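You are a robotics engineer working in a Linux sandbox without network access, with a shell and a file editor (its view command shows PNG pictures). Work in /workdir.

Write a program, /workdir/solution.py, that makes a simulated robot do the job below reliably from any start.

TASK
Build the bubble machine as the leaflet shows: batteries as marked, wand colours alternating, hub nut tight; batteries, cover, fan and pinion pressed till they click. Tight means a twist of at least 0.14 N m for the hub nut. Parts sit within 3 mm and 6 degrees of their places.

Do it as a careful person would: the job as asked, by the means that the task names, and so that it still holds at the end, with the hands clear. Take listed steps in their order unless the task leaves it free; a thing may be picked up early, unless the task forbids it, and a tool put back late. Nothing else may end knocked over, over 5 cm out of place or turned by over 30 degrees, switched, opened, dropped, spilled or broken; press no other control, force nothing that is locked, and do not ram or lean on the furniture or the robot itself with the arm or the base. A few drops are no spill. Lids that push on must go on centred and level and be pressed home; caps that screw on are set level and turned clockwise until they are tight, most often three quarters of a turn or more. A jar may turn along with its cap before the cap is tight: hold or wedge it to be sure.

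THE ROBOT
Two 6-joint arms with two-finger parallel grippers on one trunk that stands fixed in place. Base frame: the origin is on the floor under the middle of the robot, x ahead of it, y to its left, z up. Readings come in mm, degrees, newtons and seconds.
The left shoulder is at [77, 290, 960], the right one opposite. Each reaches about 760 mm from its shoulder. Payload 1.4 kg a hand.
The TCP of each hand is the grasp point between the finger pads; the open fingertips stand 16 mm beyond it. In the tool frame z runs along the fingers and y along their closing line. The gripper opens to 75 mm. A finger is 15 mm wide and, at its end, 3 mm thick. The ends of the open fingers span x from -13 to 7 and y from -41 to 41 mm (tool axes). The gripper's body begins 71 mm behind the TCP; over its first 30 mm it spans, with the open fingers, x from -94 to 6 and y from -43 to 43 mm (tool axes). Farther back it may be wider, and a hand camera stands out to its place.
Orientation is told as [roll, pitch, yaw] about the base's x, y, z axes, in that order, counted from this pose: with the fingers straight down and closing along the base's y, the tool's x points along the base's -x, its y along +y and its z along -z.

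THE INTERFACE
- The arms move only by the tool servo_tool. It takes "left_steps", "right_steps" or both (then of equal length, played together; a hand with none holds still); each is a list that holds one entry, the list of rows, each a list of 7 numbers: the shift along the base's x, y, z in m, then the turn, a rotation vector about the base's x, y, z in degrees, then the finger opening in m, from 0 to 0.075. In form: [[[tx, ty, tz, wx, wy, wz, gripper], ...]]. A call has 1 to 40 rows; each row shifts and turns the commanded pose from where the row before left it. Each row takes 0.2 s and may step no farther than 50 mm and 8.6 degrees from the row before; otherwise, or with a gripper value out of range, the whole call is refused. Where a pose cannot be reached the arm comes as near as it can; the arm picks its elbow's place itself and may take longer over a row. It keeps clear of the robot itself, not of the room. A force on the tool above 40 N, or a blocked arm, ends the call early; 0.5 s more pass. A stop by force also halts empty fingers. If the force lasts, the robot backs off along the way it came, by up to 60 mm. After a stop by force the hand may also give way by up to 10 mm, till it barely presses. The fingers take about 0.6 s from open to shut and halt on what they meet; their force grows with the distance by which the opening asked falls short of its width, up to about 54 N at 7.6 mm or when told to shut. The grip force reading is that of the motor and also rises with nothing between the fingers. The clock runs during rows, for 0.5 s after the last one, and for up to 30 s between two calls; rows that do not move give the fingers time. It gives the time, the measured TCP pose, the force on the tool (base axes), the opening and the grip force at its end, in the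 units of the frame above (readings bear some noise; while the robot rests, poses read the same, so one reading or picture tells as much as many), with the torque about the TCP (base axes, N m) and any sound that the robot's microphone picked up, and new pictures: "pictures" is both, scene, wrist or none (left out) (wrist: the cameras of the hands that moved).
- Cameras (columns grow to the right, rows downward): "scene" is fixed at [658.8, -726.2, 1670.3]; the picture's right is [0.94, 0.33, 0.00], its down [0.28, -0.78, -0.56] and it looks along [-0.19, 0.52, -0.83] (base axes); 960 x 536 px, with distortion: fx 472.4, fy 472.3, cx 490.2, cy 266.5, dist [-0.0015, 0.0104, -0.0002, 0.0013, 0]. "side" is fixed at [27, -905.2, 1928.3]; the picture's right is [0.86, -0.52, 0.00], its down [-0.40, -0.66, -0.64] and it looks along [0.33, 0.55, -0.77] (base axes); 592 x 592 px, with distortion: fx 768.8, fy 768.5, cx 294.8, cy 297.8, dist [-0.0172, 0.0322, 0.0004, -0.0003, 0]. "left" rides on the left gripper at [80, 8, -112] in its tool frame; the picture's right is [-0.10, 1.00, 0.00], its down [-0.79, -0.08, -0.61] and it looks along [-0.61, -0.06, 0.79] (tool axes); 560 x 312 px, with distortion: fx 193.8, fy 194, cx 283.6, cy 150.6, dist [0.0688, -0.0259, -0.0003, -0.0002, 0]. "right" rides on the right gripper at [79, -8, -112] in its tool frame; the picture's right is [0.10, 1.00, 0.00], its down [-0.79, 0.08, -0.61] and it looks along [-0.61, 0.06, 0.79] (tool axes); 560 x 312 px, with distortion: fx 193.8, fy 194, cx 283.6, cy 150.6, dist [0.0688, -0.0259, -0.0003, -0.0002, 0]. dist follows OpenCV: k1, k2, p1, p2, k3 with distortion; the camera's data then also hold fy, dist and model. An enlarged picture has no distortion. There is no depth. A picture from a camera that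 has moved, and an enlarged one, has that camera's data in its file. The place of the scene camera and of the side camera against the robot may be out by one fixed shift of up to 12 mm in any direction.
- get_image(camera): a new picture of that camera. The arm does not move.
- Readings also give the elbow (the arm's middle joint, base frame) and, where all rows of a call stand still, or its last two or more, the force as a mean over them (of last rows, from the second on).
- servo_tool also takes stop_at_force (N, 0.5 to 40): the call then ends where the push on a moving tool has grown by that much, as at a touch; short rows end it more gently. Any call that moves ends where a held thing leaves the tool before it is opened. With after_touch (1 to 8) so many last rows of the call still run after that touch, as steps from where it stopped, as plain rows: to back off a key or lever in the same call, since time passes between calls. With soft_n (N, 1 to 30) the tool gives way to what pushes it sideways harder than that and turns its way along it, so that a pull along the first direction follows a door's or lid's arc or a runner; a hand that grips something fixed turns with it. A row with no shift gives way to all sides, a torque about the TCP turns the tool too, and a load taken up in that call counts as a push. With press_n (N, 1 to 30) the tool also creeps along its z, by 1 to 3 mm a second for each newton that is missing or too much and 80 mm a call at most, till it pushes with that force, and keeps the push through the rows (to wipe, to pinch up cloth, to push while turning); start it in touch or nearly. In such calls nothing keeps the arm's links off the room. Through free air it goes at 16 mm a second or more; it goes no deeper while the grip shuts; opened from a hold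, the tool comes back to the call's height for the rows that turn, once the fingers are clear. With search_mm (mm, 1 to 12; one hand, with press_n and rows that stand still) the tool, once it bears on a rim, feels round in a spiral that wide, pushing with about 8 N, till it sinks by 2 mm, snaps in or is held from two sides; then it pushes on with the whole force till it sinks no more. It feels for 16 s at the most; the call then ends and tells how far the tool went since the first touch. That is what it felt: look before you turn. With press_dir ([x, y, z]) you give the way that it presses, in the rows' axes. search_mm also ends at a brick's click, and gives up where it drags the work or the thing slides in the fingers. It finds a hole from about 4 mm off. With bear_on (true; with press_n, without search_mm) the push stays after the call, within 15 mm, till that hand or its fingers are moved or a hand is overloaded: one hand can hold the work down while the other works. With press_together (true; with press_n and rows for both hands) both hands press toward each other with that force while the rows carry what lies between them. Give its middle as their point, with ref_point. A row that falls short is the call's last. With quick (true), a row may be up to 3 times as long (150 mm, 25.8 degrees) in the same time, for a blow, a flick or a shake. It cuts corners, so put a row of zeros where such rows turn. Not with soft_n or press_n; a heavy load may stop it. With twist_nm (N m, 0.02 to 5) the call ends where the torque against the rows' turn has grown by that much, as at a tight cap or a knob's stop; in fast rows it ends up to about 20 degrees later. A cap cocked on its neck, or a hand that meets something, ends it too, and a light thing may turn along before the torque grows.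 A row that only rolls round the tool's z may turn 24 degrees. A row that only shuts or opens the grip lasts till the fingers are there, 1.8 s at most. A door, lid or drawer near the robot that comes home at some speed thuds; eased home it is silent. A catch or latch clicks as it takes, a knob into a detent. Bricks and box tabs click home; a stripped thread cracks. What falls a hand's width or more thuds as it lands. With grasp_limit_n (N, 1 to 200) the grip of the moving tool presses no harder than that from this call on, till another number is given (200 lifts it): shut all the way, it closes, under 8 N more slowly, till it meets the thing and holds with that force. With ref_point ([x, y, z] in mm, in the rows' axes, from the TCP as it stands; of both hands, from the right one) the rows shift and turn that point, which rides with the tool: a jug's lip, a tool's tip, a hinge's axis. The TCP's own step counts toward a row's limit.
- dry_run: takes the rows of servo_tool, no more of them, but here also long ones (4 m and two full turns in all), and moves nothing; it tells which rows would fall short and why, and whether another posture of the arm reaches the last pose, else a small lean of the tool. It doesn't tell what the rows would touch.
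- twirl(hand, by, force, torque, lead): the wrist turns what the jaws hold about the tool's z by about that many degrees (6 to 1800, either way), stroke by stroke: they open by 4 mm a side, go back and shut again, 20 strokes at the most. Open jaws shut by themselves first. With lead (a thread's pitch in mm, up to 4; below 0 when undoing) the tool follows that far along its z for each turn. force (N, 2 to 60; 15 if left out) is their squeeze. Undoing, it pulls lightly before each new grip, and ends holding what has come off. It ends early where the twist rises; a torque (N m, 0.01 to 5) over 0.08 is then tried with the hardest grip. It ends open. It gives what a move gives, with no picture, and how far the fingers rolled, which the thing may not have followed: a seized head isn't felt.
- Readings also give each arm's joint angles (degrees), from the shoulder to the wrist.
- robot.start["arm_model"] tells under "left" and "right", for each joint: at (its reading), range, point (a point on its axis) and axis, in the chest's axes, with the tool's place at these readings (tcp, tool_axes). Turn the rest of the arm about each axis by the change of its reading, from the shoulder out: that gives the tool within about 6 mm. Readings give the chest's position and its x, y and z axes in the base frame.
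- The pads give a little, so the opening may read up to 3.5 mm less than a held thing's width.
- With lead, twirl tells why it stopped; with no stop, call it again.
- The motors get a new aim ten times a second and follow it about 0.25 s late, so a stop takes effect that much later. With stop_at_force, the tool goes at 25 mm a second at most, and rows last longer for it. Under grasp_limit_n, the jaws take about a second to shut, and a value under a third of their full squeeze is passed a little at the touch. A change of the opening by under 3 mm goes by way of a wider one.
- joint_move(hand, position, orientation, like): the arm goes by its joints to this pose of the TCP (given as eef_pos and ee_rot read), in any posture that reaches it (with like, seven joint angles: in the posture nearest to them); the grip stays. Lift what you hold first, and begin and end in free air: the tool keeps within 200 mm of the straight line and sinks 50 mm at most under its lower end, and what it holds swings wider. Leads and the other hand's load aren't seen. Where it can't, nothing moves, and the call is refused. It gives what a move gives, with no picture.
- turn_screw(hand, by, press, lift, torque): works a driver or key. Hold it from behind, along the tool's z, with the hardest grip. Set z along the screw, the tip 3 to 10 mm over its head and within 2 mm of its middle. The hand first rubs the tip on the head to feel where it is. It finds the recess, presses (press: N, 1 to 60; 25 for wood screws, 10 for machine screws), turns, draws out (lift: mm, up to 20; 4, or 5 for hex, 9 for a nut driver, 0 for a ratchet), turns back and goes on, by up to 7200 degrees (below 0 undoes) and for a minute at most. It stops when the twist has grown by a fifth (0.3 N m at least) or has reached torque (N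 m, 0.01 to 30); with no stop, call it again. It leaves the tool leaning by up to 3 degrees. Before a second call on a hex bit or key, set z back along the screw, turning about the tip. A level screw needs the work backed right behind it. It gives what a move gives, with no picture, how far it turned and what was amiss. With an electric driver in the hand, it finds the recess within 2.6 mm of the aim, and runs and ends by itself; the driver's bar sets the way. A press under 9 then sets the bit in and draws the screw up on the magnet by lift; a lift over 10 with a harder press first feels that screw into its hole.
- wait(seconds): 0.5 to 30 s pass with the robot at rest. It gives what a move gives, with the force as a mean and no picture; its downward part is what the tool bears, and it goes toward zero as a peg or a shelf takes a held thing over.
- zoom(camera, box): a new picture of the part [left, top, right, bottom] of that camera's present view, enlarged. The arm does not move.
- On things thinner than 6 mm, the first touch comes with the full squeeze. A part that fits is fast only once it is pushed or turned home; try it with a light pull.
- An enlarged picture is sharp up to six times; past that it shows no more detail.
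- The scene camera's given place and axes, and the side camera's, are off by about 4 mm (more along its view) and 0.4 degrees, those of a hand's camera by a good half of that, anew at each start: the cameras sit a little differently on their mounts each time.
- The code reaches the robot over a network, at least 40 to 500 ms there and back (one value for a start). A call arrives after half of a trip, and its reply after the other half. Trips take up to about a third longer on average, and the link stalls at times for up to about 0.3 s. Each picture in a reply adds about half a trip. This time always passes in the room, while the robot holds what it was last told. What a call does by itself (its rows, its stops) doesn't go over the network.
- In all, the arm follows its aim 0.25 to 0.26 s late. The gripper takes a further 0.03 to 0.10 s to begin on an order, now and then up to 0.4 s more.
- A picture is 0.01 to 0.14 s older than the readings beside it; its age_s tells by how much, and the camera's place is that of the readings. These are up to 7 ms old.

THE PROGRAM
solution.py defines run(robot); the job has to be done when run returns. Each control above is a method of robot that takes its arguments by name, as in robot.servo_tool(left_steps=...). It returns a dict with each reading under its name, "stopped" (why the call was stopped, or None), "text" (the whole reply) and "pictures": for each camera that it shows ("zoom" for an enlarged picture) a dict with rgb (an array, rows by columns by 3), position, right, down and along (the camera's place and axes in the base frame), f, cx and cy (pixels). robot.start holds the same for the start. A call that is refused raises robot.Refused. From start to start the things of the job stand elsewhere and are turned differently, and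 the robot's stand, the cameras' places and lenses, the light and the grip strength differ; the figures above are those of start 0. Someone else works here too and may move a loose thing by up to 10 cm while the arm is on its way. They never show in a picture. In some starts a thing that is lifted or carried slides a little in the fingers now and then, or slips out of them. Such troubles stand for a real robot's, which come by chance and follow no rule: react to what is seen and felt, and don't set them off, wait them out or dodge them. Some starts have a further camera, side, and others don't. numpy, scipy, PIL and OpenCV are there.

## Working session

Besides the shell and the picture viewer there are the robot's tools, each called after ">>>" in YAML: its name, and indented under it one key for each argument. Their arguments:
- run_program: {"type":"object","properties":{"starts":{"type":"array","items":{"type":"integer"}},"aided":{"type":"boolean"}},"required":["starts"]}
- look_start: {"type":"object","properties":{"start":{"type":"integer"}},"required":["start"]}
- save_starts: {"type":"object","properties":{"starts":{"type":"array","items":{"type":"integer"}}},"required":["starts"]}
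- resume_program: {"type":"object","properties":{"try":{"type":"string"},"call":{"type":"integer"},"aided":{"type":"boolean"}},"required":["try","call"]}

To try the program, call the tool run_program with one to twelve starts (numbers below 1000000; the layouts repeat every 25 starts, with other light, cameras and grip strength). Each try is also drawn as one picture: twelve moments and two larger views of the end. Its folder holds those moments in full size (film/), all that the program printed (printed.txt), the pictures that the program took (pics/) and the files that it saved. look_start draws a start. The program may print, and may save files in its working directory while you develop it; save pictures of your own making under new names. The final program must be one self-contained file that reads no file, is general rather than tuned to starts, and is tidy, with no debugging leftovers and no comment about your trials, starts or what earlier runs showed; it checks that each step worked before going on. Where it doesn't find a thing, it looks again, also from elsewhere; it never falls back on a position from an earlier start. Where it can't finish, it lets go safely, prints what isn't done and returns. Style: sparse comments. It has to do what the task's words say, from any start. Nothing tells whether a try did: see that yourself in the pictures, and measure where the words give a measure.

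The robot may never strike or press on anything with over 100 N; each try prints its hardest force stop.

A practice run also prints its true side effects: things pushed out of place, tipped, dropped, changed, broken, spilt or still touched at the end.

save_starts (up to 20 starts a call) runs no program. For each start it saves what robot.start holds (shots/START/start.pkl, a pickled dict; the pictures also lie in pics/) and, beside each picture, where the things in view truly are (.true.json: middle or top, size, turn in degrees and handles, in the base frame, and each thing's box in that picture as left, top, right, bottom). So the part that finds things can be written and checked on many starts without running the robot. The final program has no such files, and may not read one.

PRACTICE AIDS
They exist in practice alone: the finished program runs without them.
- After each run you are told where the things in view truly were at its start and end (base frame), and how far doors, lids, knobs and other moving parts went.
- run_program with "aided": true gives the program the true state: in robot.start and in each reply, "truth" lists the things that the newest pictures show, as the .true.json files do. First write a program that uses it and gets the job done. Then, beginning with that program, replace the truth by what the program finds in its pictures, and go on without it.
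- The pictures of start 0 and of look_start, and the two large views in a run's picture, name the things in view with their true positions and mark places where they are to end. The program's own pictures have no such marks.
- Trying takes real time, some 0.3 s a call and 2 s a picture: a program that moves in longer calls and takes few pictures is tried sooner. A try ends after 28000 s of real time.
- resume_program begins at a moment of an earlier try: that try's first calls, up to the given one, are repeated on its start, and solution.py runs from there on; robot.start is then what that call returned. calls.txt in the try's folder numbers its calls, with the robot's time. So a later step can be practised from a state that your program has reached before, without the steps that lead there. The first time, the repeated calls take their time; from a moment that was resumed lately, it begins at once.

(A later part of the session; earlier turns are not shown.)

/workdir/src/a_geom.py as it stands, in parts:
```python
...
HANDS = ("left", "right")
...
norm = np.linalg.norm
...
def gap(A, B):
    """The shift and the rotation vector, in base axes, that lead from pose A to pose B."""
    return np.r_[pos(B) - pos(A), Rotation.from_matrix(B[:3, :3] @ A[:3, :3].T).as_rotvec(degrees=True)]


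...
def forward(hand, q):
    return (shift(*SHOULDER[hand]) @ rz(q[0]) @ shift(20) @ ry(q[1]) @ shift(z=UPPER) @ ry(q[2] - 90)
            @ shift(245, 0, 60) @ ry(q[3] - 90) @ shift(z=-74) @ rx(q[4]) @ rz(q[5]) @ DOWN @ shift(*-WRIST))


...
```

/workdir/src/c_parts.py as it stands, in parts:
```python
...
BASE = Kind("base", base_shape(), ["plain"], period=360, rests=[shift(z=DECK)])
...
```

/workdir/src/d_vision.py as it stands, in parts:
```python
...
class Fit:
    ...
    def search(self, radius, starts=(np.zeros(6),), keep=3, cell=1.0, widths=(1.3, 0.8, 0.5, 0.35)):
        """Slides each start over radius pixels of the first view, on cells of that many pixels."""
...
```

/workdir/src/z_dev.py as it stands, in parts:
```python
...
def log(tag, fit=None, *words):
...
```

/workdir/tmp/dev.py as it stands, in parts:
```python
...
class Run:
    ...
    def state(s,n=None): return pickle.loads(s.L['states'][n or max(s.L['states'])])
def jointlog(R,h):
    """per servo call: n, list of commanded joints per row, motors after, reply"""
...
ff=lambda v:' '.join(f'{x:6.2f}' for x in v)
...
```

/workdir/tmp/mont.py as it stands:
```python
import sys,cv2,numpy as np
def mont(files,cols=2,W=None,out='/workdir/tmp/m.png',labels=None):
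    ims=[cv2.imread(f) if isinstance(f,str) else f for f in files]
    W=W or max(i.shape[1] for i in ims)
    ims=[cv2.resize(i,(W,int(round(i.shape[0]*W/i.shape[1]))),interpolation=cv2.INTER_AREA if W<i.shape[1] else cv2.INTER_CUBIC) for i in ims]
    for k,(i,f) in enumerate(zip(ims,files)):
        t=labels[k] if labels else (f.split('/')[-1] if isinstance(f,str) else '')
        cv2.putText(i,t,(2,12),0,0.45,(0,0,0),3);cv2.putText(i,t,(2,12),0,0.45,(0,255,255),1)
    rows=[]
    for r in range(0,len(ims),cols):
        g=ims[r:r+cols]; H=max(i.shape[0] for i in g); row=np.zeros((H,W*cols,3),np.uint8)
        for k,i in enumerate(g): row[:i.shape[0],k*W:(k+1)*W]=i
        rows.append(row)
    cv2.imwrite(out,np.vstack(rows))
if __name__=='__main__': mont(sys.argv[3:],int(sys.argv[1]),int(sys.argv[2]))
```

```bash
cd /workdir; cat > sm.py <<'E'
import sys,re,glob
for run in sys.argv[1:]:
  for d in sorted(glob.glob(f'/workdir/runs/{run}')):
    out=[]
    for l in open(d+'/log.txt'):
        m=re.match(r'\[(\d+) (\d+)s\] (PLAN|FETCH|DRAG|SETBACK|PECK|RESULT|BASE MOVED|gone|HIDDEN|STROKE|Traceback|TOPPLED|FINAL|NOTE)(.*)',l)
        if not m: continue
        n,t,tag,rest=m.groups()
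        if tag=='PLAN': w=f"|{n}{rest.split('[')[0].rstrip()}:"+''.join(x[0] for x in re.findall(r"'(left|right)'",rest))
        elif tag=='RESULT':
            v=[float(x) for x in rest.split('[')[1].split(']')[0].split()]; e=sum(x*x for x in v[:3])**.5; a=sum(x*x for x in v[3:])**.5; s=float(re.search(r'score (\S+)',rest)[1])
            w='ok' if e<1.6 and a<3 and s>.33 else f'R({e:.1f},{a:.0f},{s})'
        elif tag=='SETBACK': w=f'!{n}'+('DROP' if 'left the tool' in rest else rest.replace('it is ','').replace('it ','')[:42])
        elif tag=='PECK': w='p'
        elif tag=='STROKE': w='s'
        elif tag=='HIDDEN': w='h'
        else: w=tag+rest.split('[')[0].rstrip()[:40]
        if out and out[-1][0]==w: out[-1][1]+=1
        else: out.append([w,1])
    print(d.split('/')[-1],' '.join(w+(f'x{k}' if k>1 else '') for w,k in out)[:int(1500)])
E
python sm.py '020_*'
```

```text
020_start0 |48 battery:l ok |82 battery:l ok |116 cover:l ok |149 gear motor:l ok |180 fan motor:l ok |215 pinion:l h p ok |257 fan:l ok |289 wick holder:r ok |333 fan duct:l ok |373 large gear:l px2 ok |429 small gear:r ok |468 foam wick:r ok |504 wand hub:r ok |540 yellow wand:r ok |571 pink wand:r p R(3.2,4,0.19) R(0.3,5,0.11) R(0.8,4,0.09) !619 does not sright BASE MOVED 5.53 |634 pink wand:r px10 !719 does not go in |730 pink wand:r px7 R(4.6,2,0.11) R(2.1,8,0.07) R(1.6,5,0.09) !822 does not sright |883 pink wand:r !894 not where was |955 pink wand:r ok |990 pink wand:rr h !995 not where was |1077 pink wand: DRAG pink wand !1079 not where was
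020_start1 |47 battery:l ok |83 battery:l ok |119 cover:l ok |152 gear motor:l !188 the arm cannot go there gone fan
020_start11 |54 battery:l ok |89 battery:l gone gear motor !92 something has been moved |93 battery:l ok |129 cover:l ok |161 gear motor:r ok |193 fan motor:r ok |227 pinion:l p ok |265 fan:l !295 stopped in row 5 (left hand): the arm was !304 again the arm cannot go there |312 fan:r ok |347 wick holder:r ok |382 fan duct:r ok |420 large gear:l ok |462 small gear:l ok |497 foam wick:r ok |532 wand hub:r ok |565 yellow wand:r !578 sits badly in the fingers |590 yellow wand:r ok |620 pink wand:r R(2.0,5,0.2) R(3.0,3,0.31) R(1.5,6,0.41) !664 does not sright |665 pink wand:r R(2.3,4,0.24) R(2.2,2,0.48) |699 pink wand:r R(1.1,8,0.4) R(1.3,3,0.61) |739 yellow wand:r R(3.5,2,0.51) ok |774 yellow wand:r R(2.7,3,0.26) R(0.9,4,0.31) |815 pink wand:r R(2.7,4,0.63) R(0.6,3,0.59) |849 hub nut:r p s !895 the machine is not where was
020_start17 |48 battery:l ok |83 battery:l ok |120 cover:l ok |155 gear motor:l ok |189 fan motor:l ok |224 pinion:l ok |253 fan:r ok |286 wick holder:r p ok |326 fan duct:l ok |364 large gear:l px3 ok |428 small gear:l h ok |460 foam wick:r ok |493 wand hub:r ok |526 yellow wand:r ok |562 pink wand:r px2 R(2.9,1,0.52) R(2.4,1,0.57) |619 pink wand:r ok |653 yellow wand:r !672 the grip missed BASE MOVED 3.17 |677 yellow wand:r !697 the hand does not get to it |698 yellow wand: DRAG yellow wand |708 yellow wand:r ok |740 yellow wand:r h !758 the hand does not get to it |759 yellow wand:r R(2.7,2,0.56) ok |802 pink wand:r R(3.8,7,0.19) R(4.2,4,0.65) R(3.7,7,0.24) !841 does not sright
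020_start18 |58 battery:l ok |93 battery:l ok |129 cover:l R(2.5,1,0.63) |165 gear motor:r ok |201 fan motor:r ok |241 pinion:l !269 stopped in row 5 (left hand): the arm was |279 pinion:r gone pinion !282 something has been moved
020_start2 FETCH yellow wand None DRAG yellow wand FETCH yellow wand None DRAG yellow wand FETCH yellow wand 8.12 |108 battery:l BASE MOVED 7.76 ok |142 battery:l ok |176 cover:l R(2.2,1,0.53) |209 gear motor:l ok |243 fan motor:r ok |276 pinion:r R(2.7,0,0.48) R(2.6,5,0.35) R(2.2,0,0.4) |323 fan:l !328 not where was |332 fan:l R(2.2,0,0.52) |365 wick holder:r ok |399 fan duct:l ok |438 large gear:l px4 ok |508 small gear:l h ok |549 foam wick:r ok |583 wand hub:r ok |617 yellow wand:r R(1.3,4,0.36) |647 pink wand:r px2 ok |700 pink wand:r ok |736 yellow wand:lr |759 yellow wand:r R(2.6,1,0.47) |791 yellow wand:r R(0.8,3,0.6) |823 pink wand:rl |844 pink wand:l ok |876 hub nut:r p sx14 R(1.8,1,0.65)
020_start3 |57 battery:l !62 not where was |66 battery:l ok |99 battery:l ok |132 cover:l ok |166 gear motor:l ok |198 fan motor:r ok |231 pinion:l px2 !276 stopped in row 5 (left hand): the arm was |286 pinion:l gone pinion !288 something has been moved |380 pinion:l !383 not where was |387 pinion:l !390 not where was |394 pinion:l !397 not where was |489 pinion:l !492 not where was |560 pinion:l !563 not where was |655 pinion:l !658 not where was |750 pinion:l !753 not where was |845 pinion:l !848 not where was |940 pinion:l !943 not where was |1035 pinion:l !1038 not where was
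020_start5 |47 battery:r ok |81 battery:r ok |118 cover:l p ok |157 gear motor:r ok |190 fan motor:r ok |224 pinion:r px2 ok |271 fan:lr |294 fan:r ok |327 wick holder:r ok |362 fan duct:r px7 ok |469 large gear:l p !501 stopped in row 4 (left hand): the arm was BASE MOVED 9.22 |511 large gear:r p ok |563 small gear:r ok |606 foam wick:r ok |640 wand hub: DRAG wand hub |650 wand hub:r px2 ok |701 yellow wand:r BASE MOVED 17.06 ok |734 pink wand:r ok |769 pink wand:r ok |805 yellow wand:r ok |836 yellow wand:r R(1.8,1,0.63) |871 pink wand:r R(3.9,3,0.21) R(2.2,9,0.47) R(2.3,8,0.23) !912 does not sright |920 pink wand: DRAG pink wand !922 not where was |927 pink wand: DRAG pink wand !929 not where was |948 pink wand:lr |971 pink wand:r !985 the grip missed |991 pink wand:r !1002 the grip missed |1008 pink wand:r !1022 the grip missed |1028 pink wand:r !1038 the grip missed |1044 pink wand:r !1055 the grip missed |1061 pink wand:r !1072 the grip missed |1078 pink wand:r !1089 the grip missed |1095 pink wand:r !1107 the grip missed
020_start8 |53 battery:l !86 the arm cannot go there |174 battery:l px10 !305 does not go in |403 battery:l px10 !533 does not go in |631 battery:l px10 !762 does not go in |836 battery: !836 out of reach |837 battery: !837 out of reach |838 battery: !838 out of reach |839 battery: !839 out of reach |840 battery: !840 out of reach |841 battery: !841 out of reach |842 battery: !842 out of reach |843 battery: !843 out of reach
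```

```bash
cd /workdir; cat > rg.sh <<'E'
#!/bin/bash
# rg.sh run from to [width] [exclude]
awk -v a=$2 -v b=$3 '{n=substr($1,2)+0; if(n>=a&&n<=b)print}' /workdir/runs/$1/log.txt | grep -vE "SAID stops so far: [0-9]+(, the hardest at [0-9]+ N)?$|${5:-pick miss}" | sed 's/ sd\[.*//; s/np.float64//g; s/array//g; s/  */ /g; s/\[ /[/g; s/^\[\([0-9]*\) [0-9]*s\]/\1/; s/score //; s/\(\.[0-9]\)[0-9]\([] ]\)\([^n]\)/\1\2\3/g' | cut -c1-${4:-130}
E
chmod +x rg.sh; ./rg.sh 020_start18 255 275; echo; ./rg.sh 020_start11 286 305 200; echo; ./rg.sh 020_start1 170 189 260; echo;  ./rg.sh 020_start8 76 87 260
```

```text
255 base #125 0.46 n868 d[-1.1 -0.3 0.2 -0.2 -0.0 0.33]
256 slid? #126 0.48 n604 d[0.8 0.0 0.4 0.6 -1.5 -0.17]
256 in hand pinion #127 0.46 n600 d[0.7 0.1 0.4 0.8 -1.8 -0.38]
260 locate left 3 #128 0.48 n1471 d[-0.2 -0.3 0.9 -0.1 -0.0 0.35]
261 locate right 3 #129 0.54 n879 d[-0.3 -3.0 -2.8 -0. 0.6 0.19]
261 in hand pinion #130 0.38 n766 d[-0.3 -0.1 0.8 -0.0 2.0 0.37]
261 parent #131 0.48 n460 d[0.0 -0.1 -0. 0. 0. -0. ]
261 aim [1.8 -0.6 24.6 1.1 1.1 -0.4] [0.5 -0.1 0.43]
263 locate left 0.7 #132 0.58 n466 d[-0.3 -0.0 -0.2 -0.1 0.1 0.04]
263 in hand pinion #133 0.43 n574 d[0.2 -0.0 -0.5 0.1 -1.0 0.32]
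263 parent #134 0.51 n277 d[-0.0 0.1 -0. -0. -0. 0. ]
264 lower 11.0 [0.7 -0.9 15.0 -0.4 -0.1 -0.0] [-3.7 3.1 0. ]
265 lower 7.5 [1.1 -1.7 11.6 -0.5 -0.1 -0.1] [-0.4 -0.5 0.5]
266 lower 4.0 [2.7 -2.3 9.4 -0.7 -0.5 -0.1] [0.7 -0.4 1. ]
267 press 5 [2.1 -1.8 7.5 -0.6 -0.3 -0.0] [-0.4 0.4 6.4] [0.0 0. 0. ]
268 press 10 [1.0 -2.0 5.2 -0.5 -0.0 -0.2] [-1.7 1.4 10.7] [-0.0 0. 0.04]
269 SAID stops so far: 1 | stopped in row 5 (left hand): the arm was blocked; the commanded pose is now the measured one
269 SETBACK stopped in row 5 (left hand): the arm was blocked; the commanded pose is now the measured one
271 locate left 4 #135 0.39 n638 d[0.6 1.2 -0.7 -0.1 0.0 -0.22]
272 slid? #136 0.21 n500 d[1.8 -0.1 -3.7 -0.8 33.4 0.6 ]
272 in hand pinion #137 0.15 n608 d[4.0 -0.0 -7.1 -0.5 -5.3 0.26]
274 lower 1.4 [-7.6 3.7 3.9 1.1 1.4 -0.1] [-3.8 3.7 8.2]
275 lower -2.0 [-7.1 2.9 3.3 0.8 1.3 0.0] [-3.1 3. 9. ]

286 locate left 3 #149 0.53 n1221 d[-0.8 -1.4 1.9 -0.1 0.1 0.41]
287 locate right 3 #150 0.58 n846 d[0.4 -0.8 0.6 -0.2 0.2 0.18]
287 in hand fan #151 0.66 n332 d[-0.3 -0.1 0.6 -0.0 0.1 0.05]
287 parent #152 0.64 n281 d[0.0 0. 0. -0. 0. 0. ]
287 aim [1.5 0.3 14.5 0.5 -0.4 -0.2] [0.2 -0.8 0.4 ]
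289 locate left 0.7 #153 0.65 n407 d[-0.5 -0.8 0.5 -0.0 0.0 -0.09]
289 in hand fan #154 0.75 n159 d[0.1 0.1 -0.4 -0. -0.2 -0. ]
289 parent #155 0.58 n116 d[-0.0 -0.0 0. -0. 0. 0. ]
290 lower 6.3 [-0.4 -0.6 9.5 -0.0 -0.4 -0.0] [-2. 2.9 1.5]
291 lower 2.8 [2.1 -3.3 6.8 -0.6 -1.0 -0.0] [0.2 -0.7 1.4]
292 lower -0.6 [1.9 -3.6 6.4 -0.8 -0.9 -0.1] [-0.8 0.7 2.1]
293 press 5 [1.7 -3.4 4.7 -0.7 -0.8 -0.0] [0.6 -0.2 6.9 ] [0.0 0.0 0.03]
294 press 10 [1.1 -2.8 2.7 -0.6 -0.6 0.0] [0.5 0.1 11.3] [0.0 0.0 0.03]
295 SAID stops so far: 1 | stopped in row 5 (left hand): the arm was blocked; the commanded pose is now the measured one
295 SETBACK stopped in row 5 (left hand): the arm was blocked; the commanded pose is now the measured one
298 locate left 4 #156 0.48 n794 d[2.0 1.6 -0.2 -0.2 0.2 0.42]
299 in hand fan #157 0.80 n251 d[0.0 0.0 0.0 0.0 0.2 -0.05]
301 lower -3.0 [0.7 -2.0 -1.6 -0.6 0.0 -0.1] [-1.7 0.6 4. ]
302 lower -4.0 [1.7 -2.5 -2.0 -0.7 -0.1 0.0] [-0.6 1.4 4.8]
303 SAID left hand out of reach, approached as far as the arm can: row 1 (row 1: the arm can't take that pose from this posture; short by 0.0 mm and 4.0 degrees) | stops so far: 1
304 SETBACK again the arm cannot go there
305 base #158 0.61 n1710 d[0.0 -0.1 0. -0. 0. 0. ]

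171 base #86 0.49 n703 d[-0.5 -1. 0.2 -0.2 -0.0 0.31]
172 slid? #87 0.67 n418 d[1.6 0.0 0.7 -0.2 0.5 0.17]
172 in hand gear motor #88 0.67 n417 d[1.6 0.0 0.7 -0.2 0.5 0.17]
176 locate left 3 #89 0.53 n1508 d[-0.6 -1.2 0.3 -0.4 -0.0 0.24]
177 locate right 3 #90 0.59 n948 d[-0.4 0.3 -1.3 -0.2 0.3 -0.07]
177 in hand gear motor #91 0.63 n551 d[-0.1 -0.0 0.2 0.0 -0.2 -0.02]
177 aim [-0.4 2.7 17.6 0.3 0.3 0.0] [0.4 -0.1 0.7 ]
179 locate left 0.7 #92 0.55 n640 d[-0.5 -0.0 -0.0 0.0 0.0 -0.1 ]
179 in hand gear motor #93 0.66 n407 d[0.0 0.0 -0.1 -0.0 0.1 0.02]
180 lower 8.4 [-1.2 0.8 8.9 0.4 0.2 -0.1] [0.5 -0.6 0.4]
181 lower 4.9 [-0.1 0.3 4.7 0.1 -0.2 -0.1] [2.1 -1.4 -0.1]
182 lower -4.0 [0.6 -0.0 -0.3 -0.0 -0.4 -0.0] [0.3 0.4 2. ]
183 press 5 [-0.3 0.7 -1.5 0.0 -0.4 -0.0] [0.7 -0.4 7.3] [0.0 0.0 0.02]
185 locate left 1 #94 0.52 n493 d[0.1 0.7 -0.5 0.1 0.1 0.13]
186 locate right 1 #95 0.61 n896 d[-1.0 -0.1 -0.4 0.0 -0.0 -0. ]
186 in hand gear motor #96 0.53 n249 d[0.1 0.0 -0.3 0.0 0.1 -0.06]
186 seated [0.2 -0.2 0.4 -0.1 -0.7 -0.1] [0.9 -0.1 5.11]
187 SAID left hand out of reach, approached as far as the arm can: row 1 (row 1: the arm can't take that pose from this posture; short by 0.0 mm and 3.0 degrees)
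188 SETBACK the arm cannot go there
189 base #97 0.80 n346 d[-0.1 0.2 -0. 0. 0. 0.05]

76 lower 16.6 [-0.6 0.8 15.7 0.4 0.2 -0.2] [0.4 0.4 -0.2]
77 lower 13.1 [-1.3 0.7 10.9 0.2 0.0 -0.2] [2.6 -1.2 -0.7]
78 lower 4.1 [0.3 -0.2 5.6 -0.0 -0.3 -0.2 ] [-1.8 0.7 1.5]
79 lower -4.0 [0.3 -0.3 4.3 -0.0 -0.3 -0.2] [-0.6 0.8 3.2]
80 press 5 [-0.6 -0.4 3.4 -0.0 -0.0 -0.1] [0.8 -0.1 5.0] [0.0 0.0 0.03]
81 SAID heard: snap
81 press 10 [-2.1 -0.1 -2.6 -0.0 0.4 -0.0] [0.4 0.0 6.7] [0.0 0.0 -0.02]
83 locate left 1 #35 0.70 n520 d[-0.1 0.0 -0.0 -0. 0.3 0.01]
84 locate right 1 #36 0.51 n1066 d[0.6 0.3 0.7 -0.0 -0.0 -0.09]
84 in hand battery #37 0.58 n155 d[0.2 -0.0 -0.2 -0.0 -0.3 -0.31]
84 seated [-0.2 -0.1 0.0 -0.4 -0.3 0.2] [0.5 -0.2 5.09]
85 SAID left hand out of reach, approached as far as the arm can: row 1 (row 1: the arm can't take that pose from this posture; short by 0.0 mm and 3.0 degrees)
86 SETBACK the arm cannot go there
87 base #38 0.65 n780 d[0.0 -0.1 0. -0. 0. -0.04]
```

```bash
cd /workdir/tmp; cat > q.py <<'E'
from dev import *
for run,h,ks in (('020_start8','left',(81,82,85)),('020_start1','left',(183,184,187)),('020_start11','left',(294,295,302,303)),('020_start18','left',(268,269))):
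    R=Run(run); C={n:a for n,name,a,r in R.L['calls']}
    for k,Q,m,r in jointlog(R,h):
        if k in ks: print(run[4:],k,len(Q),'aim',Q[-1].round(1),'is',m.round(1),'gap',gap(forward(h,m),forward(h,Q[-1])).round(1),r[h+'_width'],C[k][h+'_steps'][0][-1][-1])
# largest command gaps that did not block, and those that did
ok=[];bad=[]
for d in glob.glob('/workdir/runs/020_*'):
    R=Run(os.path.basename(d))
    for h in HANDS:
        for k,Q,m,r in jointlog(R,h):
            if 'out of reach' in r['text']: break
            g=gap(forward(h,m),forward(h,Q[-1]))
            (bad if r['stopped'] and 'blocked' in r['stopped'] else ok).append((norm(g[:3]),norm(g[3:]),norm(r[h+'_ft_force'])))
print(np.array(sorted(ok))[-14:].T); print(np.array(bad).T)
E
python q.py
```

```text
start8 81 4 aim [-31.   55.5  77.2  35.4  -9.7 -60.9] is [-31.   52.2  74.9  32.1  -9.2 -61.4] gap [-34.7  18.8 -42.1   4.1   8.    0.3] 13.0 0.0
start8 82 4 aim [-30.9  53.2  75.7  32.6  -9.4 -61. ] is [-31.   51.9  74.9  31.9  -9.  -61.4] gap [-10.7   5.  -16.    1.    2.7   0.2] 13.0 0.0
start8 85 2 aim [-30.9  53.2  75.7  32.6  -9.4 -61. ] is [-31.   51.8  74.9  32.   -8.9 -61.5] gap [-10.9   4.7 -16.9   0.9   2.8   0.3] 18.5 0.018
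start1 183 4 aim [-36.   57.7  72.4  22.4 -13.3 -21.1] is [-36.   55.1  71.3  19.2 -14.1 -21.1] gap [-20.5  17.6 -35.9   4.6   5.1   0.4] 26.9 0.0
start1 184 4 aim [-35.9  56.2  71.9  20.2 -13.7 -21.1] is [-36.   54.9  71.5  18.9 -14.1 -21.1] gap [ -7.9   8.1 -16.9   2.1   2.2   0.2] 26.9 0.0
start1 187 2 aim [-35.9  56.2  71.9  20.2 -13.7 -21.1] is [-35.9  54.9  71.4  18.9 -14.1 -21.1] gap [ -8.5   8.2 -17.5   2.2   2.3   0.2] 31.6 0.0319
start11 294 4 aim [-47.6  69.1  55.4  26.2 -20.4 -25.4] is [-47.6  64.2  52.7  19.3 -22.4 -25.5] gap [-32.3  43.1 -81.4  11.8   8.6   1.2] 42.9 0.0
start11 295 5 aim [-47.7  71.2  56.9  29.  -19.4 -25.2] is [-47.5  64.1  52.4  18.6 -22.7 -25.4] gap [ -53.2   68.1 -118.6   18.1   13.     1.7] 42.9 0.0
start11 302 1 aim [-47.6  32.3 136.  -34.5  -8.8 -10.2] is [-47.3  31.5 135.4 -34.8  -9.4 -10.2] gap [-5.7  6.  -9.1  1.6  0.8  0.2] 42.9 0.0
start11 303 2 aim [-47.6  32.3 136.  -34.5  -8.8 -10.2] is [-47.3  31.3 135.3 -34.6  -9.6 -10.3] gap [ -6.2   6.1 -10.4   1.6   0.9   0.3] 47.8 0.0479
start18 268 4 aim [-39.1  68.   57.6  24.   -1.9  -4.9] is [-39.1  63.4  54.2  17.   -1.7  -5. ] gap [-46.7  35.9 -83.3   9.3  11.9  -0.1] 11.9 0.0
start18 269 5 aim [-39.3  70.4  58.6  27.7  -2.2  -5. ] is [-39.   64.4  54.8  12.7  -1.6  -5. ] gap [ -79.5   58.8 -110.3   15.2   19.5   -0.6] 11.9 0.0
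[[ 66.1   66.11  68.6   68.99  69.28  71.33  72.33  74.33  75.96  79.9   79.94  81.78  97.61 102.02]
 [  8.93  10.34   9.54  12.6   10.94  12.74  11.39  13.19  11.75  12.94  12.12  10.77  14.65  15.1 ]
 [ 17.71  10.11   6.14   7.72   9.02   5.2    8.84   9.44   8.36   9.46  11.2    8.22  11.26  10.44]]
[[146.74  75.95 116.01 148.13]
 [ 22.37  13.16  19.71  24.7 ]
 [  1.45   1.62   1.24   1.98]]
```

```bash
cd /workdir/tmp; cat > q.py <<'E'
from dev import *
R=Run('020_start2'); C={n:a for n,name,a,r in R.L['calls']}
for h in HANDS:
    J=jointlog(R,h); prev=0.075
    for i,(k,Q,m,r) in enumerate(J):
        rows=C[k][h+'_steps'][0]; g=rows[-1][-1]
        if prev==0 and g>0 and k<700 and not np.any(np.array(rows)[:,:6]):
            print(h,k,'gap',gap(forward(h,m),forward(h,Q[-1])).round(1),'moved',gap(forward(h,J[i-1][2]),forward(h,m))[:3].round(1),'next',(J[i+1][1][-1]-J[i+1][2]).round(1)[:4],(J[i+2][1][-1]-J[i+2][2]).round(1)[:4])
        prev=g
for d in glob.glob('/workdir/runs/0[12]*'):
    if os.path.exists(d+'/log.txt'):
        for l in open(d+'/log.txt'):
            if 'short by' in l: print(d[-11:],l[:10],l[l.index('can:'):][:120].strip())
E
python q.py
```

```text
left 107 gap [ 2.1  0.4 -3.7 -0.   0.   0.1] moved [ 0.  -0.1 -0.1] next [-0.2 -0.9 -0.6  0.6] [-0.4  0.6 -0.5  0.4]
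left 139 gap [ -9.7   4.6 -12.8   1.1   2.3   0.2] moved [-1.7  0.6 -2.2] next [ 0.1 -0.8 -0.9  0.9] [ 0.4 -0.7  0.4 -0.4]
left 173 gap [ -8.7   3.9 -11.    0.8   2.2   0.1] moved [-1.9  1.2 -2.3] next [-0.1 -0.8 -0.6  0.4] [ 0.5 -0.5  0.2 -0.4]
left 206 gap [ -7.9   4.5 -10.9   1.    1.8  -0. ] moved [-1.5  0.3 -1.6] next [-0.  -1.  -0.2  0.2] [ 0.2 -0.6  0.6 -0.9]
left 240 gap [ -7.    5.6 -16.5   1.6   2.    0.1] moved [-0.3  0.  -0.1] next [ 0.  -1.3  0.2 -0.1] [ 0.4 -0.5  0.3  0.4]
left 362 gap [ -6.7   6.6 -18.7   1.8   2.1  -0.3] moved [ 0.1  0.1 -0.2] next [ 0.1 -1.4 -0.2  0.1] [ 0.4 -0.7  0.6  0.2]
left 435 gap [ -5.9   3.2 -17.6   1.4   2.   -0.3] moved [-2.1  4.3 -7.1] next [ 0.  -0.1 -1.7  0.6] [-0.  -0.7  1.5 -1.9]
left 505 gap [ -7.2   2.3 -15.8   1.    1.6  -0.6] moved [-3.8  3.3 -5.4] next [ 0.  -0.7 -0.4 -0.4] [ 0.   0.6  0.3 -1.1]
left 546 gap [ -8.2   7.  -23.    2.1   2.7   0.2] moved [-0.7  0.2 -0.9] next [-0.   0.1 -1.7  0.9] [-0.  -1.2  1.6 -0.5]
right 273 gap [-10.   -2.7 -12.   -0.6   2.4   0.2] moved [-0.8 -0.1 -0.4] next [ 0.  -0.9 -0.7  0.5] [ 0.2  0.7 -0.4  0.2]
right 312 gap [-4.  -1.2 -9.5 -0.4  1.3  0.1] moved [-4.7 -2.2 -5.5] next [-0.  -1.  -0.5  0.5] [-0.2  1.1 -0.   0.1]
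right 395 gap [-3.1 -1.7 -7.3 -0.5  0.7  0.1] moved [-5.8 -3.2 -6.6] next [-0.2 -3.7 -2.4  4.5] [-0.1 -1.1 -0.5  0.9]
right 580 gap [ -5.2  -4.5 -10.2  -1.3   1.6   0. ] moved [-2.3 -1.5 -2.5] next [ 0.1 -1.  -1.   1.4] [-0.4 -0.6 -0.1  0.6]
right 614 gap [ -7.6  -4.5 -11.1  -0.9   2.2  -0.1] moved [-0.7 -0.2 -0.4] next [-0.2 -1.  -0.6  1. ] [-0.5 -0.6  0.2  0.3]
right 644 gap [ -8.5  -4.9 -11.9  -0.7   2.5  -0.1] moved [-0.2  0.1 -0.1] next [-0.1 -1.4 -0.   0.4] [-0.1 -1.4  1.3 -0.1]
right 697 gap [ -8.2  -5.1 -10.3  -1.7   1.7   0.1] moved [-0.2 -0.5 -0.1] next [ 0.1 -1.4  0.1  0.4] [-0.8 -0.3 -0.   0.4]
020_start11 [303 436s] can: row 1 (row 1: the arm can't take that pose from this posture; short by 0.0 mm and 4.0 degrees) | stops so far: 1
/020_start8 [85 131s]  can: row 1 (row 1: the arm can't take that pose from this posture; short by 0.0 mm and 3.0 degrees)Traceback (most recent call last):
  File "/workdir/tmp/q.py", line 13, in <module>
    if 'short by' in l: print(d[-11:],l[:10],l[l.index('can:'):][:120].strip())
                                               ~~~~~~~^^^^^^^^
ValueError: substring not found
```

```bash
cd /workdir/tmp; cat > q.py <<'E'
from dev import *
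for run,h,ks in (('020_start11','left',(288,290,291,292)),('020_start18','left',(262,264,265,266)),('020_start3','left',range(250,276))):
    R=Run(run); pm=None
    print(run,R.state(max(k for k in R.L['states'] if k<=ks[0]))['arms'][0]['trail'].tolist().__repr__()[:0],R.state(max(k for k in R.L['states'] if k<=ks[0]))['arms'][0]['trail'][:,:4].ravel())
    for k,Q,m,r in jointlog(R,h):
        if k in ks: print(k,len(Q),'daim',ff((Q[-1]-pa)[:5]),' dq',ff((m-pm)[:5]),' lead',ff((Q[-1]-m)[:5]))
        pm,pa=m,Q[-1]
E
python q.py; cd ..; ./rg.sh 020_start3 250 276 130 "locate|parent|slid"
```

```text
020_start11  [-0.21 -0.91 -0.5  -0.54  0.21  0.76  0.52  0.41]
288 2 daim  -0.83  -1.83   1.12  -1.28   0.61  dq  -0.27  -0.18   1.43  -1.41  -0.09  lead  -0.23  -1.20   0.62  -0.76  -0.01
290 1 daim  -0.12   2.63  -1.68   0.57  -0.08  dq  -0.22   0.15  -0.09  -0.35   0.06  lead  -0.14   1.29  -0.98   0.15  -0.15
291 2 daim   0.69   0.13   1.60  -1.43   0.06  dq   0.28   0.43   0.24  -1.55   0.02  lead   0.28   0.99   0.38   0.27  -0.10
292 3 daim   0.02   0.34   0.23   0.64   0.01  dq   0.03  -0.06   0.31  -0.39  -0.20  lead   0.27   1.38   0.30   1.29   0.10
020_start18  [-0.24 -0.69 -0.45 -0.66  0.21  0.86  0.26  0.36]
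262 4 daim   0.28  -3.55   6.55  -6.46  -0.46  dq   0.11  -1.38   6.06  -6.24  -0.14  lead  -0.13  -1.08   0.90  -0.82   0.14
264 1 daim   0.53   2.79  -3.00   2.91  -0.13  dq   0.14   0.65  -1.78   1.76   0.07  lead   0.26   1.05  -0.32   0.32  -0.06
265 2 daim  -0.18   0.28   1.07  -1.56   0.07  dq  -0.01   0.43   0.00  -0.52  -0.10  lead   0.09   0.90   0.74  -0.71   0.12
266 2 daim   0.20   0.34   0.33  -0.54  -0.11  dq   0.08   0.27   0.25  -0.92   0.01  lead   0.21   0.97   0.82  -0.33  -0.00
020_start3  [-0.28 -0.79 -0.68 -0.41  0.31  0.78  0.27  0.38]
253 3 daim  -0.96   0.26   0.40  -0.58   0.43  dq  -0.33   0.71   0.05  -0.36   0.04  lead  -0.35   0.69   0.46  -0.44  -0.09
255 1 daim  -0.06  -0.96   0.68  -0.77   0.04  dq  -0.23  -0.10   0.44  -0.54   0.10  lead  -0.19  -0.16   0.70  -0.67  -0.16
256 2 daim   0.84   1.25   0.39  -0.63   0.10  dq   0.37   0.12   1.18  -1.49  -0.10  lead   0.28   0.97  -0.09   0.20   0.04
257 2 daim  -0.26   0.23  -0.55  -0.20  -0.10  dq  -0.05   0.06  -0.12  -0.13  -0.04  lead   0.07   1.15  -0.52   0.13  -0.03
258 3 daim   0.11   0.25   1.29  -1.01  -0.04  dq   0.02   0.03   0.16  -0.59   0.06  lead   0.16   1.37   0.61  -0.30  -0.13
259 4 daim  -0.29   1.22   0.84   2.82   0.36  dq  -0.08   0.05   0.17  -0.02  -0.10  lead  -0.05   2.54   1.27   2.54   0.33
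260 5 daim   0.41  -3.81  -3.33   0.51  -0.39  dq   0.13  -0.35  -1.51   2.75   0.03  lead   0.23  -0.92  -0.55   0.30  -0.09
261 2 daim  -0.42   1.79   1.25  -1.28   0.03  dq  -0.14   0.04   0.36  -0.70   0.01  lead  -0.05   0.83   0.34  -0.28  -0.06
262 1 daim   0.03   0.36  -1.01   0.29   0.01  dq  -0.07   0.39  -0.21   0.11   0.15  lead   0.05   0.80  -0.46  -0.11  -0.21
263 2 daim  -0.46   0.06   1.67  -1.33   0.15  dq  -0.11   0.00   0.66  -1.05  -0.17  lead  -0.30   0.87   0.55  -0.39   0.11
264 2 daim   0.93   0.24   0.36  -0.60  -0.17  dq   0.35   0.02   0.03  -0.26  -0.04  lead   0.27   1.09   0.88  -0.73  -0.02
265 4 daim  -0.44   1.59   0.67   3.17   0.32  dq  -0.20   0.04   0.17  -0.01   0.12  lead   0.03   2.64   1.38   2.45   0.19
266 5 daim  -0.45  -4.07  -2.92  -0.28  -0.24  dq  -0.17  -0.15  -1.41   2.16   0.02  lead  -0.25  -1.28  -0.13   0.02  -0.08
269 2 daim  -0.10   0.05   1.03  -1.05   1.04  dq  -0.16  -0.07   0.13  -0.38   0.63  lead  -0.19  -1.17   0.76  -0.65   0.33
270 1 daim   0.85   2.07   0.50  -0.72  -0.39  dq   0.36   0.03   1.26  -1.58  -0.09  lead   0.30   0.86   0.00   0.22   0.03
271 1 daim   0.03   0.18  -0.02  -0.31  -0.09  dq   0.01   0.08  -0.16   0.07  -0.01  lead   0.31   0.96   0.14  -0.17  -0.05
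272 2 daim  -0.10   0.29   0.77  -0.90  -0.01  dq  -0.00   0.01   0.16  -0.47  -0.07  lead   0.22   1.23   0.75  -0.60   0.00
273 3 daim   0.12   0.35   0.40  -0.62  -0.06  dq  -0.02  -0.04   0.26  -0.73   0.08  lead   0.36   1.62   0.88  -0.48  -0.14
274 4 daim  -0.41   1.27   0.89   2.93   0.20  dq  -0.11   0.21  -0.01  -0.09  -0.09  lead   0.06   2.68   1.78   2.54   0.15
275 4 daim   0.05   2.05   1.11   2.05   0.15  dq  -0.07   0.07   0.20  -0.17   0.05  lead   0.18   4.66   2.70   4.76   0.25
252 in hand pinion #134 0.41 n737 d[-0.0 -0.0 0.0 0.1 -0.2 0.05]
252 aim [1.5 0.3 21.6 -0.3 -0.3 -0.2] [0.3 -0.3 0.73]
254 in hand pinion #137 0.55 n535 d[0.0 0. -0.1 -0.0 0.3 0.02]
255 lower 13.8 [0.4 -1.2 16.6 -0.0 -0.1 -0.3] [2.9 -1.9 0.5]
256 lower 10.3 [0.6 -0.7 10.9 -0.2 -0.2 -0.2] [-2.6 2.4 0.7]
257 lower 6.8 [1.4 -1.4 11.2 -0.4 -0.4 -0.2] [-2.5 2. -0.6]
258 lower 3.3 [2.8 -2.3 11.0 -0.6 -0.7 -0.2] [1. -0.9 2.3]
259 press 5 [1.9 -1.9 9.5 -0.5 -0.5 -0.3] [0.3 -0.4 5.1 ] [0. 0.0 0. ]
259 PECK pinion
260 aim [-0.2 0.2 17.4 0.0 0.0 -0.3] [-0.3 -1.1 -0.7]
262 lower 12.5 [0.5 0.1 13.3 0.1 0.0 -0.1] [-2.1 2.4 -0.1]
263 lower 9.0 [0.8 -1.2 11.1 -0.2 -0.2 -0.3] [-0.7 0.8 2.6]
264 lower 5.5 [1.9 -1.2 11.1 -0.3 -0.3 -0.3] [0.4 -0.3 1.7]
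265 press 5 [1.2 -0.4 9.7 -0.2 -0.2 -0.1] [0.5 -0.8 5.3] [-0.0 0.0 0. ]
265 PECK pinion
268 in hand pinion #141 0.45 n780 d[-0.1 -0.0 0.2 0.3 0.1 0.24]
268 aim [-1.2 -0.2 14.2 -0.0 0.4 -0.5] [-0.2 0.2 -0.5]
270 lower 11.2 [0.1 -0.6 9.4 -0.2 -0.1 -0.0] [-2.3 1.2 1.5]
271 lower 7.7 [0.4 -0.7 9.4 -0.2 -0.1 -0.0] [-3.2 1.7 0.9]
272 lower 4.2 [1.2 -1.6 9.1 -0.4 -0.3 -0.1] [0.3 -0.6 2. ]
273 lower 0.7 [2.8 -2.6 9.0 -0.6 -0.7 -0.0] [-0.4 -0.3 2. ]
274 press 5 [2.5 -2.7 7.3 -0.6 -0.6 -0.0] [0.3 -0.4 7.4] [0.0 0.0 0. ]
275 press 10 [2.2 -2.3 5.7 -0.6 -0.5 -0.0] [0.4 0.0 11.4] [0.0 0.0 0. ]
276 SAID stops so far: 1 | stopped in row 5 (left hand): the arm was blocked; the commanded pose is now the measured one
276 SETBACK stopped in row 5 (left hand): the arm was blocked; the commanded pose is now the measured one
```

```bash
cd /workdir; cat > ins.py <<'E'
import sys,re,glob,math
for d in sorted(glob.glob(f'/workdir/runs/{sys.argv[1]}')):
    out=[];on=False
    for l in open(d+'/log.txt'):
        m=re.match(r'\[(\d+) \d+s\] (\w+) (.*)',l)
        if not m: continue
        n,tag,rest=m.groups()
        if tag=='PLAN':
            on=re.match(sys.argv[2]+r' \[',rest) and 'array' in rest
            if on:
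                q=[float(x) for x in re.findall(r'array\(\[(.*?)\]',rest)[-1].split(',')]; a=math.radians(q[0]); out.append(f"\n{d.split('start')[1]}@{n} {rest.split(' [')[0]} J3={q[2]:.0f}:")
        elif on and tag in('lower','press','seated','RESULT','hover'):
            v=[float(x) for x in rest.split('[')[1].split(']')[0].split()]
            r,t=v[0]*math.cos(a)+v[1]*math.sin(a),-v[0]*math.sin(a)+v[1]*math.cos(a)
            if tag=='lower' and len(sys.argv)>3 and v[2]>float(sys.argv[3]): continue
            out.append({'lower':'','press':'F'+rest.split()[0]+':','seated':'S','RESULT':'R','hover':'H'}[tag]+f'{v[2]:.1f}({r:.1f},{t:.1f})'.replace('0.','.') )
        elif on and tag=='PECK': out.append('|')
        elif on and 'snap' in rest: out.append('*')
    print(' '.join(out),end='')
print()
E
sed -i "s/\.replace('0\.','\.') )/)/" ins.py; python ins.py '020_*' '(pinion|fan)' 13
```

```text
0@215 pinion J3=62: 10.6(-0.5,-0.6) 10.6(1.7,-0.3) 9.8(5.9,-0.3) F5:8.8(6.3,-1.1) | 9.3(-0.1,0.5) 3.5(-1.1,-0.3) 2.1(1.1,-0.2) * F5:-0.8(-1.6,-1.0) S0.5(-1.2,-0.1) R0.3(-0.0,-0.0) 
0@257 fan J3=55: 7.8(-1.5,-0.5) 5.2(-0.1,0.1) 1.3(1.2,-0.2) * F5:-1.9(-0.4,-0.5) S0.2(0.3,0.1) R0.8(0.3,0.1)
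11@227 pinion J3=57: 11.2(2.2,-0.4) 10.8(1.9,-0.4) 10.3(3.8,-0.3) F5:8.8(2.9,-0.6) | 6.7(-2.4,-0.0) 2.0(-1.1,-0.0) 1.7(-0.6,-0.0) * F5:-0.6(-2.0,-0.4) S0.8(-1.2,0.0) R0.3(0.0,0.1) 
11@265 fan J3=52: 9.5(0.2,-0.7) 6.8(3.9,-0.7) 6.5(3.9,-1.1) F5:4.8(3.7,-1.1) F10:2.8(2.9,-1.2) -1.7(2.1,-0.9) -2.1(3.1,-0.4) 
11@312 fan J3=94: 12.5(-0.7,-0.0) 7.7(0.6,0.1) 6.0(0.1,0.0) * -0.6(0.0,0.1) -0.7(0.1,0.6) F5:-1.2(-0.6,0.4) S-0.1(0.1,-0.1) R0.0(0.1,-0.1)
17@224 pinion J3=65: 9.7(1.0,-0.2) 9.5(3.1,-0.0) * F5:-1.7(-3.3,-1.1) S0.8(-2.0,-0.2) R0.2(0.1,0.0) 
17@253 fan J3=121: 8.7(-1.0,0.5) 6.9(0.6,-0.8) 6.6(1.5,0.2) 6.2(1.8,-0.4) * F5:-0.6(-2.9,0.2) S0.4(-0.8,0.0) R1.1(-0.6,0.0)
18@241 pinion J3=55: 11.7(2.0,-0.6) 9.4(3.6,-0.1) F5:7.5(2.8,-0.0) F10:5.3(2.1,-1.0) 4.0(-8.3,-1.9) 3.3(-7.4,-2.2) 
18@279 pinion J3=67:
2@276 pinion J3=64: 12.6(-1.1,-0.2) 6.1(-2.0,0.1) 2.0(-0.7,0.0) * 0.6(-1.1,0.4) F5:-0.1(-1.8,0.6) S1.5(-2.4,0.6) R1.6(-2.2,0.5) R0.8(-2.5,-0.2) R1.1(-1.8,0.6) 
2@323 fan J3=46: 
2@332 fan J3=56: 7.7(0.1,0.0) 7.3(0.9,-0.0) 7.0(1.7,-0.4) * F5:-0.9(-1.8,-1.0) S0.2(-0.6,-0.4) R2.1(-0.2,-0.3)
3@231 pinion J3=63: 10.9(1.0,-0.1) 11.3(2.1,-0.2) 11.0(3.7,-0.0) F5:9.6(2.7,-0.3) | 11.1(1.4,-0.4) 11.1(2.3,0.2) F5:9.7(1.3,0.5) | 9.5(0.5,-0.4) 9.5(0.8,-0.3) 9.2(2.0,-0.5) 9.1(3.9,-0.2) F5:7.3(3.8,-0.5) F10:5.7(3.2,-0.4) 4.3(-8.7,-1.1) 3.1(-7.4,-0.5) 2.4(-6.2,0.1) 
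3@286 pinion J3=63: 
3@380 pinion J3=63: 
3@387 pinion J3=64: 
3@394 pinion J3=64: 
3@489 pinion J3=63: 
3@560 pinion J3=63: 
3@655 pinion J3=63: 
3@750 pinion J3=63: 
3@845 pinion J3=63: 
3@940 pinion J3=63: 
3@1035 pinion J3=63:
5@224 pinion J3=69: 11.2(0.5,0.2) 11.0(0.6,0.2) 10.4(3.4,0.0) F5:10.0(2.9,0.4) | 11.1(3.0,-0.2) 10.8(3.9,-0.5) F5:9.6(3.5,-0.5) | 9.8(0.0,-0.1) 10.1(-0.2,-0.5) 8.7(-0.3,-0.3) * F5:-0.0(-3.7,0.1) S0.7(-0.7,0.1) R0.4(-0.4,0.1) 
5@271 fan J3=78: 10.2(-0.6,1.0) 4.0(-2.1,2.7) 0.3(0.2,0.1) -0.1(0.3,-0.7) -0.2(0.3,-0.6) 
5@294 fan J3=78: 10.8(0.7,-0.0) 7.5(-0.6,-0.1) 4.3(-0.0,-0.0) * 0.2(-0.3,-0.0) F5:-0.8(-1.0,-0.1) S0.3(-0.2,0.2) R0.3(-0.2,0.1)
```

```bash
cd /workdir; python ins.py '020_*' '(large gear)' 61 | sed -E 's/ [0-4]?[0-9]\.[0-9]\([^)]*\)//g' | cut -c1-620;  python ins.py '020_start5' '(fan duct|wand hub)' | cut -c1-1000;  python ins.py '020_*' '(hub nut|small gear)' 9 | cut -c1-400
```

```text
0@373 large gear J3=73: 59.7(-1.3,-0.3) 52.0(-2.1,-0.3) F5:29.0(-3.0,-0.6) F9:6.1(-5.6,-0.8) | 59.9(-1.3,0.0) 57.4(-1.1,0.0) 57.0(-1.0,-0.1) 56.3(-1.3,0.0) F5:39.3(-4.5,-0.2) F9:14.6(-6.1,-0.6) | 55.9(-1.2,-0.8) -1.0(-0.1,-0.9) F5:-2.0(-1.2,-1.2) S-0.1(0.5,-0.1) R0.3(0.5,-0.3)
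11@420 large gear J3=66: 58.0(-2.1,-0.2) 53.4(-0.7,0.0) -0.8(-0.9,-0.5) -1.0(-0.6,-0.3) F5:-2.4(-1.4,-0.5) S-0.1(0.4,0.4) R0.2(0.1,0.4)
17@364 large gear J3=66: 59.1(-0.9,0.0) 56.4(-0.1,-0.0) 55.9(-0.1,0.0) 54.9(-0.0,0.1) F5:42.5(-2.7,-0.7) F9:18.9(-4.6,-1.2) | 58.6(0.4,-0.3) 57.0(0.3,-0.3) 56.6(0.2,-0.3) F5:43.7(-3.4,-1.1) F9:20.7(-4.9,-1.1) | 60.3(1.0,-0.5) 55.5(-0.2,0.5) F5:28.0(-2.0,-0.5) F9:6.1(-3.4,-0.8) | 54.2(-1.4,-0.9) -1.4(-0.4,-0.4) F5:-2.7(-1.2,-0.7) S-0.7(0.3,0.2) R0.1(0.3,0.1)
2@438 large gear J3=65: 57.5(-0.1,0.2) 56.4(0.3,-0.5) 55.6(-0.4,-0.5) F5:42.0(-3.2,-1.2) F9:16.7(-6.6,-2.0) | 59.2(-2.3,-0.3) 56.0(-1.9,-0.5) 55.1(-1.6,-0.6) F5:38.5(-4.3,-1.5) F9:11.3(-8.3,-2.2) | 56.9(1.9,-0.4) 56.2(0.9,-0.4) F5:42.6(-2.2,-1.1) F9:16.7(-4.8,-2.2) | 58.2(-1.6,-0.2) 58.5(1.3,-0.3) 57.4(3.1,-0.1) 57.1(6.2,-0.1) F5:56.0(5.3,-0.2) | 59.3(0.2,-0.1) 58.8(-2.6,0.0) 55.8(-0.7,-0.7) -0.6(1.0,0.3) F5:-2.0(-0.7,-1.3) S-0.4(0.4,0.0) R0.0(0.1,0.3)
5@469 large gear J3=54: 58.4(1.5,-0.3) 56.4(1.4,-0.4) F5:36.2(-2.7,0.4) F9:7.7(-8.1,0.5) | F5:23.9(-7.6,0.3) -1.6(-0.8,1.1) -2.2(0.5,0.6) -2.1(0.8,0.7) 
5@511 large gear J3=84: 60.7(0.3,0.3) 58.4(2.0,0.1) 58.4(2.2,0.2) F5:58.2(1.3,0.2) | 59.5(-1.1,-0.1) 57.7(0.4,-0.3) 52.9(-1.1,-0.1) F5:-0.1(-1.5,-0.3) S-0.0(0.1,-0.1) R-0.1(0.2,-0.0)

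5@362 fan duct J3=126: 36.4(-1.3,-1.8) 32.8(-1.3,-0.9) 24.4(-1.3,0.1) 15.6(-0.9,0.1) 6.2(-0.4,-0.0) 2.8(0.6,-0.2) 2.5(1.5,-0.2) F5:1.9(0.2,-0.6) F9:1.0(-1.1,-0.6) S2.0(0.3,-0.2) | 41.4(1.4,-0.9) 36.2(0.9,-0.4) 31.7(-0.5,-0.1) 23.5(-0.2,-0.3) 14.0(-0.6,0.0) 4.8(-0.2,-0.2) 2.0(0.8,-0.3) F5:1.0(-0.6,-0.7) S2.1(-0.9,-0.2) | 43.3(-0.1,1.9) 40.4(0.6,0.1) 38.6(0.3,-0.2) 38.3(0.6,-0.1) F5:21.6(-13.0,-0.4) F9:11.9(-20.1,-0.2) | 41.8(-0.4,-1.4) 40.9(3.2,-1.3) 40.0(5.2,-0.8) 40.1(7.9,-0.4) F5:39.3(7.1,-0.6) | 41.8(1.6,-1.1) 41.2(5.5,-1.2) F5:40.3(3.3,-1.4) | 41.7(0.7,-0.5) 41.0(4.3,0.5) 40.9(5.9,0.2) F5:40.1(6.0,-0.4) | 40.8(-1.5,0.0) 39.4(0.8,0.5) 38.2(3.0,-0.2) F5:16.9(-14.0,0.2) F9:11.8(-13.9,0.0) | 36.2(-2.5,0.2) 32.5(-2.1,0.4) 23.6(-1.3,0.1) 14.3(-1.3,0.2) 7.2(-0.6,0.4) 1.5(0.7,0.4) 1.5(1.0,0.1) F5:0.5(-1.1,-1.0) S0.1(0.5,-0.8) R-0.2(0.4,-1.0) 
5@650 wand hub J3=116: 29.9(-0.8,0.1) 29.5(-0.7,-0.2) F5:21.9(-3.4,0.3) F9:-0.3(-16.5,2.6) S2.4(-9.8,-0.1) | 34.3(-0.3,-0.1) 34.2(1.3,0.3) 34.1(4.8,0.5) F5:33.2(4.0,0.7) | 28.0(-1.0,-0.4) 21.3(-1.0,-0.1) 13.7(-0.9,-0.1) 5.2(-1.2,0.0) -0.4(-0.2,-0.1) -0.5(0.2,0.1) F5:-1.1(-1.5,0.2) S0.0(0.3,-0.1) R-0.3(-0.7,0.3)

0@429 small gear J3=84: 6.3(-1.0,-0.2) -0.9(-0.7,-0.3) -1.0(-0.7,-0.1) F5:-2.1(-1.5,-0.9) S-0.0(0.3,0.1) R0.1(-0.3,0.4)
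11@462 small gear J3=59: F5:3.8(-2.4,0.2) F9:-3.0(-3.4,0.3) S0.1(-0.7,0.1) R0.1(-0.6,0.1) 
11@849 hub nut J3=89: 5.2(1.1,-0.5) 4.2(0.7,-0.2) 4.0(0.8,-0.2) F5:3.8(0.3,-0.5) | 7.9(0.3,0.2) 5.6(-0.3,0.2) 3.6(-0.5,0.4) 3.1(-0.2,0.6) F5:-0.9(-1.3,2.4) S-0.4(-0.3,2.3)
17@428 small gear J3=56: F5:2.0(-2.5,0.8) F9:-4.2(-3.3,0.7) S0.1(-0.5,0.1) R0.1(-0.5,-0.1)
2@508 small gear J3=69: F5:7.2(-2.4,2.7) F9:-2.5(-3.4,3.5) S0.4(-1.3,1.1) R0.4(-0.2,-0.6) 
2@876 hub nut J3=65: 4.0(-0.3,-2.3) 3.1(2.5,-1.6) 3.1(2.7,-1.3) F5:2.5(2.2,-0.9) | 8.1(1.2,0.1) 3.9(-0.3,-0.1) 1.8(0.4,-0.2) -1.3(1.0,0.9) -1.4(1.0,0.6) F5:-1.9(0.6,0.7) S0.1(0.1,0.6) R1.4(0.6,0.8)
5@563 small gear J3=87: F5:5.2(-2.4,-2.0) F9:-1.4(-3.3,-2.3) S0.1(-0.1,0.2) R-0.0(-0.2,0.3)
```

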